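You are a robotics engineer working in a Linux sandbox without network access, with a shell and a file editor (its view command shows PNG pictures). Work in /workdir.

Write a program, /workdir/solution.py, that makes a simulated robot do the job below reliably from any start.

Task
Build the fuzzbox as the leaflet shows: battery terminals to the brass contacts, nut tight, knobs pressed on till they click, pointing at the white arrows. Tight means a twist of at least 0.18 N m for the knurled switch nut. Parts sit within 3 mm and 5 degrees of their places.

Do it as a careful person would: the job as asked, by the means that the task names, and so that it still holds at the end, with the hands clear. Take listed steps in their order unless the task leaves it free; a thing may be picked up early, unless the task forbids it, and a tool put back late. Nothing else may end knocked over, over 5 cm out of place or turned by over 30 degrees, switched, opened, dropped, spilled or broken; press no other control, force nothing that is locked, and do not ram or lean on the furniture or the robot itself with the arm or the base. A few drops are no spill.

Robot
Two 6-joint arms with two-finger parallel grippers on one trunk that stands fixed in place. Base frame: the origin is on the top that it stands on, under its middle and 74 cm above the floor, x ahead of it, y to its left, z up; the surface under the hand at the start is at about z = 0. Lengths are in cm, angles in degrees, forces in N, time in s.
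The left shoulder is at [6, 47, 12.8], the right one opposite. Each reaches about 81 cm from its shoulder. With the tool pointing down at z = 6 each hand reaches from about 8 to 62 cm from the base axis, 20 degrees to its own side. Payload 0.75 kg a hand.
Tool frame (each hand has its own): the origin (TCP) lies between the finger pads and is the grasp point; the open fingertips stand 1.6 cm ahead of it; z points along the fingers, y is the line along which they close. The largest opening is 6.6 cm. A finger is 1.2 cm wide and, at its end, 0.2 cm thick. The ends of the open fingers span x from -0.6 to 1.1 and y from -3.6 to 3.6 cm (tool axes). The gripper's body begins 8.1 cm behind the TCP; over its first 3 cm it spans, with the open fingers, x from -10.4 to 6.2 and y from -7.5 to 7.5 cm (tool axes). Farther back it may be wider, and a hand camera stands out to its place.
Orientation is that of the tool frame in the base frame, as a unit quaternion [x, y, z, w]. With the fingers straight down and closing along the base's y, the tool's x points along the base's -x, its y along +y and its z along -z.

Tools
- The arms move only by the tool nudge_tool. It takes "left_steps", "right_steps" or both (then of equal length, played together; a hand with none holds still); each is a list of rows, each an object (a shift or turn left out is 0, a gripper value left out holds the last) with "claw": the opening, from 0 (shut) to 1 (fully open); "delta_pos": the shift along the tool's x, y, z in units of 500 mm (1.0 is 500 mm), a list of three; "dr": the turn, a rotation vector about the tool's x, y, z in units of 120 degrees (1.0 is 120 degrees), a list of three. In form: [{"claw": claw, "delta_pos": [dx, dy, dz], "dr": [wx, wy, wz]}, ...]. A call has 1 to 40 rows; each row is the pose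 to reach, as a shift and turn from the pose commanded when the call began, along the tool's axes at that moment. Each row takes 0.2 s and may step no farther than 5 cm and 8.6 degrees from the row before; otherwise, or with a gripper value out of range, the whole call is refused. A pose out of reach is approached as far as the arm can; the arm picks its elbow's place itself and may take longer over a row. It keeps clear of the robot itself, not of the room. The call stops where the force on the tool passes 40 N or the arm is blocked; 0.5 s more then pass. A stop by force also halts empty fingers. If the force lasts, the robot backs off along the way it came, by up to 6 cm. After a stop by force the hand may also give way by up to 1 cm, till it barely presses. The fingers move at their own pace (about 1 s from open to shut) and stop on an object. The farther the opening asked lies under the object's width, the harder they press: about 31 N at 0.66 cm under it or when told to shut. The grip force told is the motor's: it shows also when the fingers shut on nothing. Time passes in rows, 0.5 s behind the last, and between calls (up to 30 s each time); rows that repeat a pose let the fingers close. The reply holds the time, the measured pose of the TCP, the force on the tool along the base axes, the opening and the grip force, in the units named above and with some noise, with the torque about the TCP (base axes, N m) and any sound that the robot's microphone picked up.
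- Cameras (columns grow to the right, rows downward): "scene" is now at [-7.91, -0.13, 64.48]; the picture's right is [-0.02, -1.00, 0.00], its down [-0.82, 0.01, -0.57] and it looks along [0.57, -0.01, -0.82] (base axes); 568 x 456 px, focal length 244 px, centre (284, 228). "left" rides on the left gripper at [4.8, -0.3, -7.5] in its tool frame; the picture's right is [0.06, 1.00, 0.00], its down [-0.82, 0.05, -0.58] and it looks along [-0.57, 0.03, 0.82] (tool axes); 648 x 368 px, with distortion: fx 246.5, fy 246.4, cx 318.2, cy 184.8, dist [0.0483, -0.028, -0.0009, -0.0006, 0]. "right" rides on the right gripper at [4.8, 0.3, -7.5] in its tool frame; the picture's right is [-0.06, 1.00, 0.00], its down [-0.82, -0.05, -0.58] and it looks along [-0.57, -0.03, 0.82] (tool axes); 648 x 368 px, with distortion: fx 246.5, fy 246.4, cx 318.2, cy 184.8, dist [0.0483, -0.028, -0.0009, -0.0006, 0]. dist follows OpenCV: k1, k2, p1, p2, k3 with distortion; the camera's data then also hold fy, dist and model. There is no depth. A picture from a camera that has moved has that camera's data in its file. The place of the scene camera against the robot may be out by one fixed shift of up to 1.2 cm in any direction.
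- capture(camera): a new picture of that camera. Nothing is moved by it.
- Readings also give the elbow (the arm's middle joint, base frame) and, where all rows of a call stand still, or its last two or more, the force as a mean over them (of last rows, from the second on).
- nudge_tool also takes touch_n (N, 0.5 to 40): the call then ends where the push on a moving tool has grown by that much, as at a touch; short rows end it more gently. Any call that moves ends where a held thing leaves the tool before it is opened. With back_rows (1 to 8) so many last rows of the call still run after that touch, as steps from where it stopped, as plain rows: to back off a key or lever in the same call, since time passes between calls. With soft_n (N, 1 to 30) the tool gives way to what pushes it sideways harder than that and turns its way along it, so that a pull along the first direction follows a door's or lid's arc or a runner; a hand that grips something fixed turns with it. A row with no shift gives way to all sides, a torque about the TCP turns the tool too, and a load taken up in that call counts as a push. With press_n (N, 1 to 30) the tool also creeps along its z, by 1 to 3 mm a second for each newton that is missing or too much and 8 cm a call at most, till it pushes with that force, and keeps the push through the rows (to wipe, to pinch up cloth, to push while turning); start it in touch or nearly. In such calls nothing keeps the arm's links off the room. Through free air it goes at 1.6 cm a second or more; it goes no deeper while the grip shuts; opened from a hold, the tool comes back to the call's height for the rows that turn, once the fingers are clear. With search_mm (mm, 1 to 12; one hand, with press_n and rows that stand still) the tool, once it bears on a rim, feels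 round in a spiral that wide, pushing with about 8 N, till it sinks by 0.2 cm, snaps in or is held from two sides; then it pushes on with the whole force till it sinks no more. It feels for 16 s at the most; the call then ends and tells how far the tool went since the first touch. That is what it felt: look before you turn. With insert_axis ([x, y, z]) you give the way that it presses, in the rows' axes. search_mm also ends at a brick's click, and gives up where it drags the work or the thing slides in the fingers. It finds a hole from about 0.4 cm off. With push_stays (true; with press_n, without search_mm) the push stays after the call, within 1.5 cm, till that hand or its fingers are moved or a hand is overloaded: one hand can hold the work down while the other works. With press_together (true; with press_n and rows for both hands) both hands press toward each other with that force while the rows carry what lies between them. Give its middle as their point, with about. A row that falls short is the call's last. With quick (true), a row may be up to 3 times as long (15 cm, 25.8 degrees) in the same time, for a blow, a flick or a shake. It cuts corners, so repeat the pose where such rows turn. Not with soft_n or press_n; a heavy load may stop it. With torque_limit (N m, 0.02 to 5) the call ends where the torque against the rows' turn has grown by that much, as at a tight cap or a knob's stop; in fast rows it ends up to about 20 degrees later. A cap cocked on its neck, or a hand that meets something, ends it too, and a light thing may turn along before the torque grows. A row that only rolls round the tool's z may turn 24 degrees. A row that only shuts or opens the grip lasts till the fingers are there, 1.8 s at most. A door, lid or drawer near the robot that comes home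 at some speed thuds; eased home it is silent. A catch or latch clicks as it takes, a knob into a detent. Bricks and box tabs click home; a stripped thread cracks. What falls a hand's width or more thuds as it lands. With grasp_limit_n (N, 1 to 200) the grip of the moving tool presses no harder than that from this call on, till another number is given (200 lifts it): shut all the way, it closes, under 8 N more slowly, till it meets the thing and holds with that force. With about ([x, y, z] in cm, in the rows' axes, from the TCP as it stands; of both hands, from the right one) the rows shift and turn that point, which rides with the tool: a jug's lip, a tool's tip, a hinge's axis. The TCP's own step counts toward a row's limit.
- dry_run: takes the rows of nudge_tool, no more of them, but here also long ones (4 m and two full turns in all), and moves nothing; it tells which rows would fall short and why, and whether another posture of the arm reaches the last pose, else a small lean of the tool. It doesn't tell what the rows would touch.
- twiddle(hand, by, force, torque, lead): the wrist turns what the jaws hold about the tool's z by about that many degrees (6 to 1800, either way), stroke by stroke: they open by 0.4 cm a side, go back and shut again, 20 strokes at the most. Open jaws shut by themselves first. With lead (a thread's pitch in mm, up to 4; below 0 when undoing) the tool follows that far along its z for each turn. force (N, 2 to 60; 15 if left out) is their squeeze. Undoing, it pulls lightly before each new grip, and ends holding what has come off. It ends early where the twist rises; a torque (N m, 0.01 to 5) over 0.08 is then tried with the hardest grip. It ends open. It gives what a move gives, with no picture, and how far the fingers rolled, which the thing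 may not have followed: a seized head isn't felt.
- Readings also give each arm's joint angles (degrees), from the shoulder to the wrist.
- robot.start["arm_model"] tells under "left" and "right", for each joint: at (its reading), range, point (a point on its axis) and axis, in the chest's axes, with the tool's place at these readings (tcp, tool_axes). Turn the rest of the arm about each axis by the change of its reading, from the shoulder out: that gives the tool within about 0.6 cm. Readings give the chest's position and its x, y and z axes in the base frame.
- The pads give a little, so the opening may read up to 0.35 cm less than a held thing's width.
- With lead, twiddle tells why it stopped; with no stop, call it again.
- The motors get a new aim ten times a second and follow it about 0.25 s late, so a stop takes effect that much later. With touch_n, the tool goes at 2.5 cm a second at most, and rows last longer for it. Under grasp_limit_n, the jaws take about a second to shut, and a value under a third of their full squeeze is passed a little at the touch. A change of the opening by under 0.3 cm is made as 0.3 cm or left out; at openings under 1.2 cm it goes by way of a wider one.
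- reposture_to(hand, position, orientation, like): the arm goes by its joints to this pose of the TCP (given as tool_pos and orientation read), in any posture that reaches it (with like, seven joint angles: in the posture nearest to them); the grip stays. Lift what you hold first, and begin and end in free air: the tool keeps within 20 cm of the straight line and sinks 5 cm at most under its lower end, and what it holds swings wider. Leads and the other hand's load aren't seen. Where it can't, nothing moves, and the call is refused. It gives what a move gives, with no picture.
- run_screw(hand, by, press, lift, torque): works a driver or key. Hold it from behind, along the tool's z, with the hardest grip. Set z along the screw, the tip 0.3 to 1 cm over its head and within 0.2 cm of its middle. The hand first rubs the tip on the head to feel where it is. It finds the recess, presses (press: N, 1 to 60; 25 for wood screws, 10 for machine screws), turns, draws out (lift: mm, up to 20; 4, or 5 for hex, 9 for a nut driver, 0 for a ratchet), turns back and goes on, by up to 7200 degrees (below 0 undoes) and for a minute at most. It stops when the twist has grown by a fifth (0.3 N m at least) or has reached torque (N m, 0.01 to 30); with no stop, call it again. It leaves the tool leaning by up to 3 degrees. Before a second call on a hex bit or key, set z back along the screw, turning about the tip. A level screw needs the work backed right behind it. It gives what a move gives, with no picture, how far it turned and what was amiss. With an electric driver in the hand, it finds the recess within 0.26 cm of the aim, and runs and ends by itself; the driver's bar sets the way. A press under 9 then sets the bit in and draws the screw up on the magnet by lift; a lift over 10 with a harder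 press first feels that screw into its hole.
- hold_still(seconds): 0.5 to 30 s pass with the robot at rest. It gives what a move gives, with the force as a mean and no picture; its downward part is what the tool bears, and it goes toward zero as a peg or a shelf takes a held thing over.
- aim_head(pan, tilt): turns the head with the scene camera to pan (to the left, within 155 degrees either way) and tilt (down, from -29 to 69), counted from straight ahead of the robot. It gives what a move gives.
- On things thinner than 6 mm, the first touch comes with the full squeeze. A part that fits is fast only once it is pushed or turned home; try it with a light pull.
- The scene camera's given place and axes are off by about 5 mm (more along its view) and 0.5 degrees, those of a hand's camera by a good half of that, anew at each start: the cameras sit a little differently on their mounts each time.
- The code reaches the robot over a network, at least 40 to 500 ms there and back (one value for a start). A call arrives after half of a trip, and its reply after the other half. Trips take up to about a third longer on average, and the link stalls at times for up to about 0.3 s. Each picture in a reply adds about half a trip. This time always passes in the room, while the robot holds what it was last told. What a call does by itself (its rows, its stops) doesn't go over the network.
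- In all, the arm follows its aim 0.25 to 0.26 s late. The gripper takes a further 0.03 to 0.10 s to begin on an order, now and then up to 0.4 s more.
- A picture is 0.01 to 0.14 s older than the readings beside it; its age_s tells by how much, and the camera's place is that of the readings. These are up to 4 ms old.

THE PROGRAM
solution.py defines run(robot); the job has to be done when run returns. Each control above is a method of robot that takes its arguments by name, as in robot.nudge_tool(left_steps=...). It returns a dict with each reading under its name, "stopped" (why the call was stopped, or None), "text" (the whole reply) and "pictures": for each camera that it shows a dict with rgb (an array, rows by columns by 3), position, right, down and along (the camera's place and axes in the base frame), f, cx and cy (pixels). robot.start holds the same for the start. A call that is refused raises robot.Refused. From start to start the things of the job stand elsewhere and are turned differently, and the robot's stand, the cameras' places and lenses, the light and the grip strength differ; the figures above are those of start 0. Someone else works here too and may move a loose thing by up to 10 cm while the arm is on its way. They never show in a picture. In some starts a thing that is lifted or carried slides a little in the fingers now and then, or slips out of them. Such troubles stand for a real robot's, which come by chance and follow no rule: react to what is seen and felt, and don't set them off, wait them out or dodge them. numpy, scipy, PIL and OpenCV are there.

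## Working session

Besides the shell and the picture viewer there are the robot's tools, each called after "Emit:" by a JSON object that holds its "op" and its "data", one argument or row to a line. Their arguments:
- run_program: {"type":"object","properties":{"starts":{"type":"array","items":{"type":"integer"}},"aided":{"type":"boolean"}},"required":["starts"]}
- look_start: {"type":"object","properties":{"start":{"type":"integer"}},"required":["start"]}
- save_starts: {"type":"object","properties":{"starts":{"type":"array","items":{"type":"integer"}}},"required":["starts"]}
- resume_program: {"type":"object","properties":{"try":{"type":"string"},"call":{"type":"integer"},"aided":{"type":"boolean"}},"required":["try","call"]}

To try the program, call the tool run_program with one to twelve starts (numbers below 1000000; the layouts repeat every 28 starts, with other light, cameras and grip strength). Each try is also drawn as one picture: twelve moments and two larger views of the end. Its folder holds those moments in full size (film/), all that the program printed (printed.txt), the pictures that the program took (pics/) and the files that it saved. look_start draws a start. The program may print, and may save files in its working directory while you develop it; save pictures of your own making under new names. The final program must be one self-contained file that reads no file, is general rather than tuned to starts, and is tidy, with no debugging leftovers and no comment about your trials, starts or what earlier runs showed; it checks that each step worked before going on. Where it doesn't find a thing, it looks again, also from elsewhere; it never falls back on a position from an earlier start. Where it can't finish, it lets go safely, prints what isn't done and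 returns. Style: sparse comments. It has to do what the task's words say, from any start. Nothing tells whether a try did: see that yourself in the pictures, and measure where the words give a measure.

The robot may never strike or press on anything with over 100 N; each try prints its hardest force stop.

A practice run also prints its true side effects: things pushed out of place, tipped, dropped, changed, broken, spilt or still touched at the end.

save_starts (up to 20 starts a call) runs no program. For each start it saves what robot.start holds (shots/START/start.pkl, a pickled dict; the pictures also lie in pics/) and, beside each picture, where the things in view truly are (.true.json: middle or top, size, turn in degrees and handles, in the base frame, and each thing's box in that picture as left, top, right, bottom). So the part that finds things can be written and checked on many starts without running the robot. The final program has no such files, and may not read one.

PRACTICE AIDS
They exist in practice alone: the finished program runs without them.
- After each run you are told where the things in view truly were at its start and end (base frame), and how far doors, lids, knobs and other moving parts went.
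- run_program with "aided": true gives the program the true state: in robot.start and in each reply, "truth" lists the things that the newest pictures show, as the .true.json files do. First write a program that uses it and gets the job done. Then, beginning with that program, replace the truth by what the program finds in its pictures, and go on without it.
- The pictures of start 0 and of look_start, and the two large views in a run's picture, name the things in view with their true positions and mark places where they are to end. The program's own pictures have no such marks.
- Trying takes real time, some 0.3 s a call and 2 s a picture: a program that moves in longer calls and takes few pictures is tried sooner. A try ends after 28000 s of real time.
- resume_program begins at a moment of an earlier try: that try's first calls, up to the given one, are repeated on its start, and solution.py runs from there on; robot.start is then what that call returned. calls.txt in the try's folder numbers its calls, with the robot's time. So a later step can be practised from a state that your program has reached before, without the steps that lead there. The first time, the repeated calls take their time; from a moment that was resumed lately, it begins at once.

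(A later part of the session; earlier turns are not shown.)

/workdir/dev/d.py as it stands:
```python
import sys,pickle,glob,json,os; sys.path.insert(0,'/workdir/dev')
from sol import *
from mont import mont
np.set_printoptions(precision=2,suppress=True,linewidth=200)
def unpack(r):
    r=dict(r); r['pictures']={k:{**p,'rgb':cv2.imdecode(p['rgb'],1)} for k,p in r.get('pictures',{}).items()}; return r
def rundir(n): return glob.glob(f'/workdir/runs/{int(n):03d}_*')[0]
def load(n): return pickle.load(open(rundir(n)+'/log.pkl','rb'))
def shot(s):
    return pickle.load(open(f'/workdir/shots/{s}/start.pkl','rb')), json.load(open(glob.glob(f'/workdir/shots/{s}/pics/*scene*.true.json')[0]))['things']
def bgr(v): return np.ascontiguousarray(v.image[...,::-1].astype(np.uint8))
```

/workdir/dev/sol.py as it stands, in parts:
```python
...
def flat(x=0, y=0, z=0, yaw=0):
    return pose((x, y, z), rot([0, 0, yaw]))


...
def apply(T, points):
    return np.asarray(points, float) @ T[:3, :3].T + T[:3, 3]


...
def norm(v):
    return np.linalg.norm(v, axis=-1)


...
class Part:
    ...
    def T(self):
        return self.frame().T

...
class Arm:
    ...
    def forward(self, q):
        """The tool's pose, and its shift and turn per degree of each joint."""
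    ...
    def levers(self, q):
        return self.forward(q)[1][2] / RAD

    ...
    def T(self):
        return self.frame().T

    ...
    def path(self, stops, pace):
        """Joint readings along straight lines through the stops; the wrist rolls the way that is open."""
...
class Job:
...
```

Emit:
{"op": "run_program", "data": {
  "starts": [4]
}}

```text
start 4: the program crashed; ended at 236 s after 148 calls; force stops 0; side effects: none; picture: runs/009_start4/film.png
truly, at the start (base frame, cm): yellow pedal battery middle [35.0, 22.1, 2.0], turned -177.0 degrees; fuzz circuit board middle [26.5, -17.0, 3.6], turned -90.0 degrees; orange pedal cover middle [32.7, 29.5, 2.8], turned 4.0 degrees; knurled switch nut middle [38.5, 10.0, 1.7], turned -90.0 degrees; black pedal knob middle [37.5, -2.0, 2.0], turned -65.0 degrees; black pedal knob middle [41.9, -6.8, 2.0], turned 86.0 degrees; black pedal knob middle [38.6, -16.3, 2.0], turned -95.0 degrees; pedal base middle [27.5, 4.0, 4.1], turned -90.0 degrees; pedal parts board middle [34.0, 4.0, 1.1], turned -90.0 degrees; fuzzbox leaflet middle [60.0, 3.7, 13.3], turned -89.0 degrees; teal t-shirt middle [59.2, -34.8, 4.4], its own corners (two of the hem, then the upper outer ends) [[49.8, -35.6, 0.3], [60.2, -32.9, 0.2], [51.1, -47.6, 1.2], [52.3, -28.8, 0.1]], the middle of its top edge [70.2, -38.0, 0.5], 12% lying open
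truly, at the end (base frame, cm): yellow pedal battery middle [35.0, 22.1, 2.0], turned -177.0 degrees; fuzz circuit board middle [26.5, -17.0, 3.6], turned -90.0 degrees; orange pedal cover middle [32.7, 29.5, 2.8], turned 4.0 degrees; knurled switch nut middle [38.5, 10.0, 1.7], turned -90.0 degrees; black pedal knob middle [37.5, -2.0, 2.0], turned -65.0 degrees; black pedal knob middle [41.9, -6.8, 2.0], turned 86.0 degrees; black pedal knob middle [38.6, -16.3, 2.0], turned -95.0 degrees; pedal base middle [27.5, 4.0, 4.1], turned -90.0 degrees; pedal parts board middle [34.0, 4.0, 1.1], turned -90.0 degrees; fuzzbox leaflet middle [60.0, 3.7, 13.3], turned -89.0 degrees
=0.91 surprise=0.5 step=[-0.03  0.01  0.    0.04 -0.    0.01]
[135] t=220.8 right to [27.4   0.96  9.84] yaw 0 err [ 0.01 -0.   -0.16] [-0.17  0.18  0.17] f [-0.3 -0.7  0.9] w 6.6 
[136] t=222.2 right to [27.28  0.99  9.84] yaw 0 err [-0.05  0.02  0.06] [ 0.14 -0.05 -0.3 ] f [3.5 9.6 0.8] w 6.6 
[137] t=223.6 right to [27.23  1.06  9.84] yaw 0 err [-0.04  0.08  0.07] [ 0.03 -0.05 -0.05] f [-3.7 -7.8 -1.2] w 6.6 
[138] t=225.0 right to [27.23  1.06  8.84] yaw 0 err [-0.05  0.09  0.08] [ 0.14 -0.19 -0.04] f [0.5 0.7 3.2] w 6.6 
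  [139] right base ok  n=437/491 share=0.89 surprise=0.4 step=[ 0.02  0.01 -0.01  0.01 -0.01 -0.03]
[140] t=227.0 right to [27.36 -0.   12.54] yaw 0 err [-0.02 -0.19 -0.02] [ 0.01 -0.02  0.23] f [-0.2  0.5 -3.1] w 6.6 
[141] t=228.4 right to [27.45  0.03 11.04] yaw 0 err [ 0.01 -0.07  0.02] [ 0.11 -0.04 -0.14] f [-0.1  0.9  2.2] w 6.6 
[142] t=229.8 right to [27.38 -0.1  10.24] yaw 0 err [-0.1  -0.04 -0.22] [-0.14 -0.05 -0.26] f [0.5 1.  1.8] w 6.6 
  [143] right base ok  n=438/479 share=0.91 surprise=0.4 step=[ 0.02  0.01 -0.   -0.01 -0.02 -0.04]
[144] t=231.6 right to [27.38 -0.1   9.84] yaw 0 err [ 0.09 -0.01  0.09] [ 0.25  0.06 -0.24] f [-0.2  0.9  2.5] w 6.6 
[145] t=233.0 right to [27.38 -0.1   9.84] yaw 0 err [ 0.05 -0.17 -0.16] [-0.42  0.41  0.11] f [-1.5 -4.5 -0.3] w 6.6 
[146] t=234.4 right to [27.38 -0.1   9.84] yaw 0 err [-0.    0.   -0.25] [-0.21 -0.06  0.42] f [0.2 0.9 1.5] w 6.6 
[147] t=235.7 right to [27.38 -0.1   8.84] yaw 0 err [0.   0.07 0.18] [0.24 0.04 0.12] f [0.8 0.9 2.3] w 6.6 
  [148] right base ok  n=430/473 share=0.91 surprise=0.4 step=[-0.02  0.    0.02 -0.    0.03  0.01]
Traceback (most recent call last):
  File "solution.py", line 923, in run
    a.move(hand_down(p+[0,0,3],yaw))
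    ~~~~~~^^^^^^^^^^^^^^^^^^^^^^^^^^
  File "solution.py", line 905, in _mv
    q0,way0=self.q,self.way; r=_move(self,*stops,**k)
                               ~~~~~^^^^^^^^^^^^^^^^^
  File "solution.py", line 763, in move
    path, at, way, aims = self.path(stops, pace), self.q, self.way, []
                          ~~~~~~~~~^^^^^^^^^^^^^
  File "solution.py", line 749, in path
    raise Trouble(f"the {self.side} arm can't reach {np.round(stop[:3, 3])}")
<run_path>.Trouble: the right arm can't reach [27.  2. 13.]
```

```bash
cd /workdir && head -48 runs/009_start4/printed.txt | cut -c1-170; grep -n "right" runs/009_start4/printed.txt | sed -n 2,18p | cut -c1-170; grep "^base" runs/009_start4/printed.txt
```

```text
[1] t=2.3 left to [27. 35. 20.] yaw -30 err [-0.15 -0.06  0.34] [-0.84 -0.49  0.34] f [ 4.2 -2.4  3.3] w 6.6 
[2] t=5.9 right to [ 27. -35.  20.] yaw 30 err [-0.27 -0.29  0.34] [ 1.14 -0.29 -0.09] f [2.3 2.4 0.9] w 6.6 
[28.49  3.2 ]
[5] t=11.2 left to [25.13  6.13 15.6 ] yaw -30 err [ 0.22 -0.04  0.75] [-0.97 -0.85  0.1 ] f [-1.6  6.1 -0.6] w 6.6 
fingers left 64 0.98 [-0.05 -0.06  0.39 -0.    0.04  0.27]
  [6] left base ok  n=295/317 share=0.93 surprise=1.3 step=[ 0.6  -1.26  0.47  0.45 -1.94 -0.77]
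[7] t=15.5 left to [27.63  4.8  12.13] yaw 0 err [ 0.19 -0.12  0.47] [-0.3  -0.55  0.12] f [-2.6  7.6 -2.4] w 6.6 
fingers left 63 0.97 [-0.    0.   -0.    0.04 -0.01  0.08]
  [8] left base ok  n=406/456 share=0.89 surprise=1.6 step=[-0.16 -0.05 -0.17  0.52  0.47  0.23]
[9] t=19.4 left to [29.45  7.43 10.53] yaw 50 err [ 0.07 -0.18  0.37] [-0.29 -0.19 -0.1 ] f [ 4. -5.  0.] w 6.6 
fingers left 64 0.98 [ 0.   -0.    0.    0.01  0.06  0.02]
  [10] left base ok  n=305/315 share=0.97 surprise=0.8 step=[-0.01  0.03  0.05  0.25 -0.2   0.14]
[12] t=26.8 left to [26.15  7.97 11.59] yaw -70 err [-0.05  0.07  0.1 ] [-0.12 -0.2  -0.25] f [ 3.1 -5.5 -0.7] w 6.6 
fingers left 61 0.95 [ 0.    0.   -0.    0.02  0.02  0.03]
  [13] left base ok  n=309/330 share=0.94 surprise=1.0 step=[ 0.1   0.1   0.07  0.09 -0.25  0.03]
[14] t=30.2 left to [27.46  5.42 11.13] yaw -110 err [0.1  0.01 0.3 ] [-0.42 -0.22  0.23] f [-3.6  5.8 -1.7] w 6.6 
fingers left 64 1.0 [ 0.   -0.    0.    0.    0.02  0.  ]
  [15] left base ok  n=323/347 share=0.93 surprise=1.9 step=[ 0.05 -0.02 -0.06  0.34 -0.1   0.11]
base [27.18  3.88  1.08] -88.70301537015908 offsets [-0.79  0.18 -0.12  0.82  1.88 -1.38] [ 0.    0.02 -0.05 -0.01 -0.12  0.  ]
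[17] t=39.3 left to [28.18  3.78 12.58] yaw 90 err [ 0.02 -0.01  0.02] [ 0.03 -0.45  0.03] f [-3.4  6.2 -2.3] w 6.6 
[18] t=40.6 left to [28.21  3.68 11.08] yaw 90 err [ 0.1  -0.    0.05] [-0.15  0.2   0.05] f [ 0.7 -1.   3.1] w 6.6 
[19] t=42.0 left to [28.28  3.71 10.28] yaw 90 err [ 0.06 -0.02 -0.15] [ 0.18 -0.13 -0.25] f [-0.6  2.5  1.3] w 6.6 
  [20] left base ok  n=336/350 share=0.96 surprise=2.3 step=[-0.07 -0.13 -0.03 -0.1  -0.27 -0.  ]
[21] t=43.8 left to [28.28  3.71  9.88] yaw 90 err [ 0.14 -0.21  0.27] [-0.62  0.04  0.16] f [-3.3  6.2 -1. ] w 6.6 
[22] t=45.2 left to [28.28  3.71  9.88] yaw 90 err [ 0.13 -0.05  0.06] [-0.13 -0.11  0.  ] f [ 1.4 -1.9  1.8] w 6.6 
[23] t=46.6 left to [28.28  3.71  9.88] yaw 90 err [-0.13  0.03 -0.17] [ 0.2   0.06 -0.32] f [ 1.6 -2.7  2.2] w 6.6 
[24] t=48.0 left to [28.28  3.71  8.88] yaw 90 err [-0.03 -0.02  0.21] [ 0.15 -0.18  0.02] f [ 0.8 -1.4  3.4] w 6.6 
  [25] left base ok  n=344/360 share=0.96 surprise=1.5 step=[-0.05 -0.01 -0.01  0.1  -0.12  0.01]
[26] t=50.0 left to [28.02  0.89 12.54] yaw 90 err [-0.05 -0.01  0.14] [ 0.11  0.08 -0.17] f [-4.4  8.2 -2.5] w 6.6 
[27] t=51.4 left to [28.07  0.92 11.04] yaw 90 err [-0.01  0.04 -0.09] [-0.11  0.   -0.12] f [ 0.9 -2.7  2.5] w 6.6 
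[28] t=52.7 left to [28.09  0.93 10.24] yaw 90 err [ 0.06 -0.01 -0.02] [-0.12  0.17  0.05] f [ 1.1 -1.2  3.2] w 6.6 
  [29] left base ok  n=382/389 share=0.98 surprise=1.3 step=[-0.08 -0.07 -0.05  0.    0.06 -0.06]
[30] t=54.6 left to [28.13  0.87  9.84] yaw 90 err [ 0.06  0.15 -0.13] [0.37 0.08 0.39] f [-3.   8.4 -1. ] w 6.6 
[31] t=55.9 left to [28.12  0.83  9.84] yaw 90 err [-0.02 -0.03 -0.01] [ 0.15 -0.    0.23] f [-1.9  4.2 -1.1] w 6.6 
[32] t=57.3 left to [28.17  0.83  9.84] yaw 90 err [-0.03 -0.07 -0.08] [-0.08 -0.24 -0.26] f [ 1.  -2.9  2.1] w 6.6 
[33] t=58.7 left to [28.17  0.83  8.84] yaw 90 err [0.05 0.01 0.13] [-0.22 -0.23 -0.24] f [ 0.5 -2.6  2.7] w 6.6 
  [34] left base ok  n=387/401 share=0.97 surprise=1.0 step=[-0.06 -0.01 -0.02  0.04  0.04 -0.04]
[35] t=60.9 left to [27.8   5.29 12.53] yaw 90 err [ 0.12 -0.01 -0.04] [-0.09 -0.07  0.03] f [ 2.9 -7.2  0.5] w 6.6 
[36] t=62.3 left to [27.78  5.3  11.03] yaw 90 err [0.05 0.1  0.25] [0.01 0.02 0.06] f [ 1.9 -1.4  2.4] w 6.6 
[37] t=63.7 left to [27.76  5.4  10.23] yaw 90 err [ 0.   -0.01  0.14] [-0.13  0.02  0.08] f [ 0.7 -1.8  2.8] w 6.6 
  [38] left base ok  n=309/323 share=0.96 surprise=0.8 step=[ 0.   -0.01  0.04  0.   -0.09  0.04]
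[39] t=65.5 left to [27.76  5.4   9.83] yaw 90 err [0.03 0.02 0.08] [-0.07  0.02  0.08] f [ 1.4 -1.6  2.6] w 6.6 
[40] t=66.9 left to [27.76  5.4   9.83] yaw 90 err [-0.12 -0.08 -0.02] [0.09 0.01 0.08] f [ 0.7 -1.5  2.3] w 6.6 
[41] t=68.3 left to [27.76  5.4   9.83] yaw 90 err [-0.03  0.   -0.09] [0.09 0.02 0.08] f [-0.8 -0.4  1.4] w 6.6 
[42] t=69.7 left to [27.76  5.4   8.83] yaw 90 err [ 0.02 -0.06  0.04] [0.01 0.1  0.1 ] f [-1.3  0.2  2.7] w 6.6 
  [43] left base ok  n=326/339 share=0.96 surprise=0.9 step=[-0.02 -0.02  0.02  0.   -0.05  0.04]
[44] t=74.1 left to [27.87 -0.52 12.52] yaw 0 err [-0.16  0.07 -0.04] [ 0.39  0.23 -0.24] f [-4.1  9.4 -2.6] w 6.6 
[45] t=75.5 left to [27.65 -0.67 11.02] yaw 0 err [-0.1  -0.13  0.01] [-0.16 -0.02 -0.2 ] f [ 1.1 -1.2  3.2] w 6.6 
111:[109] t=166.2 right to [23.48  1.44 15.53] yaw 30 err [-0.11 -0.01  1.18] [ 0.96 -0.73 -0.2 ] f [-0.9 -3.8 -0.3] w 6.6 
112:fingers right 58 0.92 [-0.36 -0.2   0.17 -0.11 -0.03 -0.02]
113:  [110] right base ok  n=337/376 share=0.90 surprise=2.6 step=[-1.23  1.04  0.67  4.46  1.05  1.31]
114:[111] t=171.2 right to [26.41  3.12 12.07] yaw 0 err [-0.14 -0.    0.92] [ 0.55 -0.97  0.48] f [-3.3 -8.6 -1.6] w 6.6 
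115:fingers right 62 0.98 [-0.   -0.    0.   -0.05 -0.   -0.02]
116:  [112] right base ok  n=410/453 share=0.91 surprise=1.3 step=[-0.11  0.04  0.11 -0.07  0.22  0.3 ]
117:[114] t=178.4 right to [28.47  0.63 10.45] yaw -50 err [0.07 0.16 0.72] [ 1.01 -0.51  0.26] f [4.2 7.  0.7] w 6.6 
118:fingers right 63 1.0 [-0.   -0.    0.   -0.05 -0.04 -0.02]
119:  [115] right base ok  n=325/351 share=0.93 surprise=1.9 step=[-0.1   0.08  0.26 -0.23  0.41  0.02]
120:[119] t=196.4 right to [25.18  0.   11.51] yaw 70 err [-0.04 -0.01  0.55] [ 0.66 -0.59  0.11] f [3.3 7.3 0.2] w 6.6 
121:fingers right 62 0.98 [ 0.   -0.   -0.   -0.03  0.06 -0.01]
122:  [120] right base ok  n=268/304 share=0.88 surprise=1.0 step=[-0.02  0.07  0.02  0.12 -0.15 -0.09]
124:[122] t=205.5 right to [27.21 -1.04 12.53] yaw 0 err [0.04 0.05 0.64] [ 0.77 -0.1  -0.04] f [-4.  -5.7 -1.1] w 6.6 
125:[123] t=206.9 right to [27.21 -1.01 11.03] yaw 0 err [0.1  0.02 0.34] [ 0.29 -0.23 -0.21] f [-0.5 -0.1  1.9] w 6.6 
126:[124] t=208.2 right to [27.25 -0.94 10.23] yaw 0 err [0.05 0.01 0.18] [-0.17 -0.12 -0.04] f [-1.3 -1.9  0.5] w 6.6 
127:  [125] right base ok  n=442/480 share=0.92 surprise=1.2 step=[-0.07  0.02 -0.    0.06 -0.07 -0.06]
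128:[126] t=210.1 right to [27.25 -0.94  9.83] yaw 0 err [-0.02  0.08  0.18] [0.05 0.14 0.07] f [0.4 0.3 2.3] w 6.6 
base [27.18  3.88  1.08] -88.70301537015908 offsets [-0.79  0.18 -0.12  0.82  1.88 -1.38] [ 0.    0.02 -0.05 -0.01 -0.12  0.  ]
base [26.24  4.09  1.03] -90.09906594219146 offsets [-0.76 -0.83  1.27  3.41  1.8   0.57] [ 0.   -0.01  0.02 -0.02  0.03  0.  ]
```

```bash
cd /workdir && cat > tmp/l2.py <<'E'
import sys; sys.path.insert(0,'dev')
from d import *
L=load(9); M=[e for e in L if e.get('kind')=='move' and e['side']=='left'][6:]
for j in (0,1,2,4):
    print('joint',j,' (dAim, dq, lag)')
    print(' '.join(f"({b['aim'][j]-a['aim'][j]:+.2f} {b['q'][j]-a['q'][j]:+.2f} |{b['aim'][j]-b['q'][j]:+.2f})"+('\n' if i%7==5 else '') for i,(a,b) in enumerate(zip(M[:42],M[1:]))))
E=np.array([m['err'] for m in M[:70]]).reshape(10,7,6); print(np.sqrt((E**2).mean(0)))
E
python3 tmp/l2.py
```

```text
joint 0  (dAim, dq, lag)
(-0.13 -0.34 |-0.02) (+0.35 +0.14 |+0.19) (-0.39 -0.24 |+0.04) (+0.33 +0.07 |+0.29) (+0.09 +0.22 |+0.17) (-0.34 +0.00 |-0.18)
 (+1.97 +1.60 |+0.19) (-0.47 -0.13 |-0.15) (+0.03 -0.13 |+0.01) (+0.08 +0.04 |+0.04) (+0.30 +0.18 |+0.16) (-0.34 +0.03 |-0.21) (-0.13 -0.15 |-0.19)
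 (-1.97 -2.08 |-0.08) (+0.40 +0.02 |+0.30) (+0.09 +0.06 |+0.34) (-0.49 -0.08 |-0.07) (+0.48 +0.26 |+0.15) (-0.44 -0.14 |-0.15) (-0.02 -0.07 |-0.11)
 (+3.23 +2.99 |+0.14) (+0.23 +0.32 |+0.05) (-0.29 -0.08 |-0.16) (-0.03 -0.00 |-0.19) (-0.16 -0.18 |-0.16) (-0.03 +0.03 |-0.23) (-0.05 -0.08 |-0.20)
 (-0.39 -0.47 |-0.11) (+0.44 +0.03 |+0.29) (+0.15 +0.07 |+0.36) (+0.08 +0.22 |+0.23) (-0.53 -0.19 |-0.11) (+0.46 +0.15 |+0.20) (-0.44 -0.04 |-0.19)
 (-0.44 -0.42 |-0.22) (+0.05 -0.25 |+0.09) (+0.53 +0.24 |+0.38) (+0.07 +0.20 |+0.25) (-0.36 -0.19 |+0.08) (+0.25 +0.12 |+0.21) (-0.27 -0.12 |+0.05)
 (-3.47 -3.36 |-0.06)
joint 1  (dAim, dq, lag)
(+0.78 +0.89 |+0.39) (+0.31 +0.53 |+0.17) (+0.27 +0.17 |+0.27) (-0.19 +0.05 |+0.03) (+0.05 -0.02 |+0.09) (+0.62 +0.37 |+0.35)
 (+4.00 +4.14 |+0.21) (+0.33 +0.14 |+0.40) (+0.35 +0.49 |+0.26) (+0.50 +0.55 |+0.21) (-0.16 +0.12 |-0.07) (-0.04 -0.09 |-0.02) (+0.49 +0.12 |+0.35)
 (-11.95 -9.81 |-1.80) (+2.58 +0.30 |+0.49) (+0.30 +0.29 |+0.50) (+0.17 +0.16 |+0.51) (+0.04 +0.19 |+0.37) (-0.15 -0.02 |+0.25) (+0.64 +0.61 |+0.28)
 (+10.18 +10.28 |+0.19) (+0.35 +0.36 |+0.18) (+0.22 +0.26 |+0.14) (-0.08 +0.11 |-0.05) (+0.46 +0.16 |+0.25) (-2.57 -0.19 |-2.13) (+0.26 -0.02 |-1.85)
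 (-2.33 -2.11 |-2.07) (+2.80 +0.25 |+0.48) (+0.34 +0.46 |+0.35) (-0.03 +0.17 |+0.15) (+0.00 -0.04 |+0.20) (+0.17 +0.00 |+0.36) (+0.36 +0.33 |+0.40)
 (-5.10 -2.73 |-1.97) (+2.72 +0.12 |+0.63) (+0.31 +0.56 |+0.38) (-0.02 +0.10 |+0.26) (-2.47 -0.00 |-2.21) (-0.19 -0.18 |-2.22) (+3.04 +0.65 |+0.16)
 (-15.93 -14.17 |-1.59)
joint 2  (dAim, dq, lag)
(+2.60 +1.40 |+0.51) (+1.09 +1.07 |+0.52) (-0.96 -0.35 |-0.08) (+1.11 +0.32 |+0.70) (+0.11 +0.47 |+0.34) (+1.02 +0.60 |+0.76)
 (-14.70 -13.97 |+0.04) (+3.24 +3.06 |+0.21) (+0.86 +0.59 |+0.48) (-0.63 +0.11 |-0.26) (-0.17 -0.46 |+0.02) (+0.58 +0.31 |+0.30) (+1.18 +1.31 |+0.17)
 (+9.72 +9.57 |+0.33) (+1.97 +1.87 |+0.42) (+1.33 +1.33 |+0.43) (+0.55 +0.56 |+0.41) (+0.01 -0.09 |+0.52) (+0.12 +0.18 |+0.45) (+1.07 +0.72 |+0.79)
 (-25.26 -24.45 |-0.02) (+2.97 +2.16 |+0.79) (+1.14 +1.09 |+0.85) (+0.82 +0.59 |+1.07) (-1.50 -0.26 |-0.16) (+1.68 +1.01 |+0.51) (+1.14 +0.82 |+0.84)
 (-3.83 -2.55 |-0.44) (+2.82 +2.12 |+0.27) (+0.91 +0.55 |+0.63) (+0.62 +0.82 |+0.44) (-0.85 -0.02 |-0.39) (-0.11 -0.06 |-0.44) (+2.21 +1.33 |+0.44)
 (-3.40 -2.48 |-0.48) (+3.27 +2.57 |+0.22) (+1.09 +0.79 |+0.52) (+0.62 +1.15 |-0.01) (-0.66 -1.13 |+0.46) (+0.65 +0.24 |+0.87) (+1.56 +1.81 |+0.62)
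 (+15.13 +15.38 |+0.37)
joint 4  (dAim, dq, lag)
(-2.83 -2.15 |-0.28) (-1.38 -1.45 |-0.21) (-0.52 -0.51 |-0.22) (-0.00 -0.01 |-0.21) (+0.09 -0.09 |-0.03) (-1.64 -1.15 |-0.52)
 (+10.26 +9.78 |-0.05) (-3.34 -3.46 |+0.07) (-1.16 -1.01 |-0.09) (-0.35 -0.18 |-0.25) (-0.14 +0.08 |-0.47) (-0.19 -0.54 |-0.12) (-1.49 -1.58 |-0.04)
 (+0.82 +0.46 |+0.32) (-2.90 -2.06 |-0.52) (-1.66 -1.76 |-0.42) (-0.73 -0.73 |-0.43) (-0.03 +0.05 |-0.51) (-0.10 -0.16 |-0.46) (-1.62 -1.37 |-0.70)
 (+15.09 +14.55 |-0.16) (-3.47 -3.13 |-0.50) (-1.30 -1.20 |-0.59) (-0.83 -0.60 |-0.83) (+0.23 -0.16 |-0.44) (-0.24 -0.15 |-0.53) (-1.66 -1.52 |-0.67)
 (+5.96 +5.26 |+0.02) (-3.12 -3.14 |+0.04) (-1.08 -0.49 |-0.54) (-0.87 -1.24 |-0.17) (+0.47 +0.22 |+0.09) (+0.03 +0.01 |+0.11) (-2.02 -1.85 |-0.06)
 (+5.62 +5.25 |+0.31) (-2.96 -2.28 |-0.37) (-1.50 -1.34 |-0.53) (-0.85 -1.39 |+0.02) (+0.52 +1.08 |-0.54) (-0.39 -0.46 |-0.46) (-1.78 -1.91 |-0.34)
 (-1.49 -1.59 |-0.24)
[[0.09 0.07 0.14 0.23 0.22 0.14]
 [0.09 0.12 0.12 0.17 0.16 0.08]
 [0.05 0.07 0.1  0.17 0.15 0.13]
 [0.07 0.09 0.2  0.31 0.09 0.17]
 [0.1  0.06 0.2  0.13 0.1  0.13]
 [0.1  0.08 0.23 0.22 0.18 0.21]
 [0.06 0.06 0.16 0.14 0.14 0.14]]
```

```bash
cd /workdir && cat > tmp/l3.py <<'E'
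import sys; sys.path.insert(0,'dev')
from d import *
L=load(9)
class R: start=unpack(L[0]['reply'])
j=Job(R)
for a in j.arms:
    M=[e for e in L if e.get('kind')=='move' and e['side']==a.side][6:]
    lag=np.array([m['aim']-m['q'] for m in M]); way=np.array([m['way'] for m in M]); lev=np.array([a.levers(m['q']) for m in M])
    res=lag.copy()
    for k in range(6):
        A=np.c_[np.ones(len(M)),way[:,k],(lev[:,k]-lev[:,k].mean())*(lev[:,k].std()>1)]; c=np.linalg.lstsq(A,lag[:,k],rcond=None)[0]; res[:,k]-=A@c; print(k,c,lev[:,k].mean().round(1),res[:,k].std().round(3))
    print(np.corrcoef(res.T))
    C=np.array([a.forward(m['q'])[1]@r for m,r in zip(M,res)]); print('cart sd',C.std(0)); 
    for lagn in (1,2,3,5): print(lagn,[round(np.corrcoef(C[:-lagn,k],C[lagn:,k])[0,1],2) for k in range(6)])
    if a.side=='left': print((C[:36,:3]*10).T.round(1))
E
python3 tmp/l3.py 2>&1 | sed 's/np.float64//g'
```

```text
0 [0.06 0.16 0.  ] 0.0 0.094
1 [-0.72  1.13  0.04] -50.0 0.212
2 [0.05 0.32 0.  ] -30.3 0.327
3 [0.26 0.04 0.  ] -0.3 0.154
4 [-0.12  0.17  0.  ] -0.8 0.279
5 [-0.11  0.1   0.  ] 0.0 0.151
[[ 1.    0.08  0.04 -0.39 -0.06  0.41]
 [ 0.08  1.   -0.59 -0.17  0.41  0.09]
 [ 0.04 -0.59  1.    0.28 -0.86  0.04]
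 [-0.39 -0.17  0.28  1.   -0.28 -0.35]
 [-0.06  0.41 -0.86 -0.28  1.    0.09]
 [ 0.41  0.09  0.04 -0.35  0.09  1.  ]]
cart sd [0.08 0.07 0.16 0.2  0.15 0.14]
1 [(0.47), (0.4), (0.2), (0.27), (0.39), (0.21)]
2 [(0.35), (0.3), (0.11), (-0.02), (0.08), (-0.24)]
3 [(0.25), (0.1), (0.18), (-0.14), (-0.02), (-0.16)]
5 [(0.17), (0.09), (-0.06), (0.11), (-0.1), (0.01)]
[[ 0.2 -1.2 -0.1 -1.3 -1.1  0.1 -0.4 -0.3  0.3 -0.8 -1.6 -0.2 -0.1  0.6 -0.4 -0.5 -0.5 -0.   0.5  0.3 -0.2  0.7  1.2  0.5  0.1  0.4  0.9  0.2  0.4 -0.9 -1.2 -0.2  0.6  0.6 -0.2  0.5]
 [-0.5  0.1  0.9  0.5  1.3  0.7  0.9  0.8  0.8  0.9 -0.7  0.3  0.1  0.3  0.7 -0.9 -0.5 -0.3  0.1 -0.2  0.5  0.5  1.5  1.1  1.   0.1  0.   0.9 -0.6  0.5 -0.3  0.6 -0.2 -0.3  1.2  0.3]
 [ 1.7 -0.4  1.4  0.3  1.6  3.  -1.4 -0.6  0.1 -0.1  1.   2.   3.3  0.6  0.4 -0.2 -0.4 -0.4  0.2  1.6 -0.4 -0.5 -1.5 -1.5 -0.8 -0.5  0.6 -3.8  1.9 -1.3 -2.   0.8  1.5  0.2 -1.5  1.4]]
0 [-0.12  0.15  0.  ] 0.0 0.065
1 [-0.15  1.03  0.  ] -52.7 0.196
2 [-0.39  0.43  0.  ] -30.5 0.382
3 [0.23 0.06 0.  ] -1.2 0.07
4 [0.02 0.22 0.  ] -0.8 0.294
5 [-0.12  0.18  0.  ] -0.0 0.194
[[ 1.   -0.1   0.06 -0.63 -0.26  0.6 ]
 [-0.1   1.   -0.72  0.03  0.67 -0.17]
 [ 0.06 -0.72  1.    0.14 -0.87  0.28]
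 [-0.63  0.03  0.14  1.    0.03 -0.37]
 [-0.26  0.67 -0.87  0.03  1.   -0.37]
 [ 0.6  -0.17  0.28 -0.37 -0.37  1.  ]]
cart sd [0.05 0.08 0.14 0.19 0.12 0.16]
1 [(0.21), (0.42), (-0.08), (-0.06), (0.13), (0.1)]
2 [(0.48), (0.06), (-0.09), (-0.34), (-0.29), (-0.45)]
3 [(-0.01), (0.12), (0.27), (-0.1), (-0.38), (-0.03)]
5 [(0.04), (-0.18), (0.33), (0.1), (-0.31), (-0.0)]
```

```bash
cd /workdir && cat > tmp/gaps.py <<'E'
import sys; sys.path.insert(0,'dev')
from d import *
def outline(t):
    a,b=t['size'][0]/2,t['size'][1]/2; u=np.linspace(-1,1,40); T=flat(*t['centre'][:2],0,t['yaw'])
    if 'knob' in t['name'] or 'nut' in t['name']: P=np.c_[a*np.cos(u*np.pi),a*np.sin(u*np.pi),0*u]
    else: P=np.vstack([np.c_[a*u,0*u+s*b,0*u] for s in (1,-1)]+[np.c_[0*u+s*a,b*u,0*u] for s in (1,-1)])
    return apply(T,P)
for s in range(28):
    _,th=shot(s); th=[t for t in th if 'yaw' in t and 'parts' not in t['name'] and 'leaflet' not in t['name']]; o=[]
    for i,a in enumerate(th):
        for b in th[:i]:
            d=norm(outline(a)[:,None]-outline(b)[None]).min()
            if d<2.3: o.append(f"{a['name'].split()[-1]}-{b['name'].split()[-1]} {d:.1f}")
    if o: print(s,o)
E
python3 tmp/gaps.py
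```

```text
0 ['base-cover 1.9']
1 ['base-cover 1.3']
3 ['cover-battery 2.1']
6 ['cover-battery 1.6']
25 ['nut-battery 2.1']
27 ['cover-battery 1.9']
```

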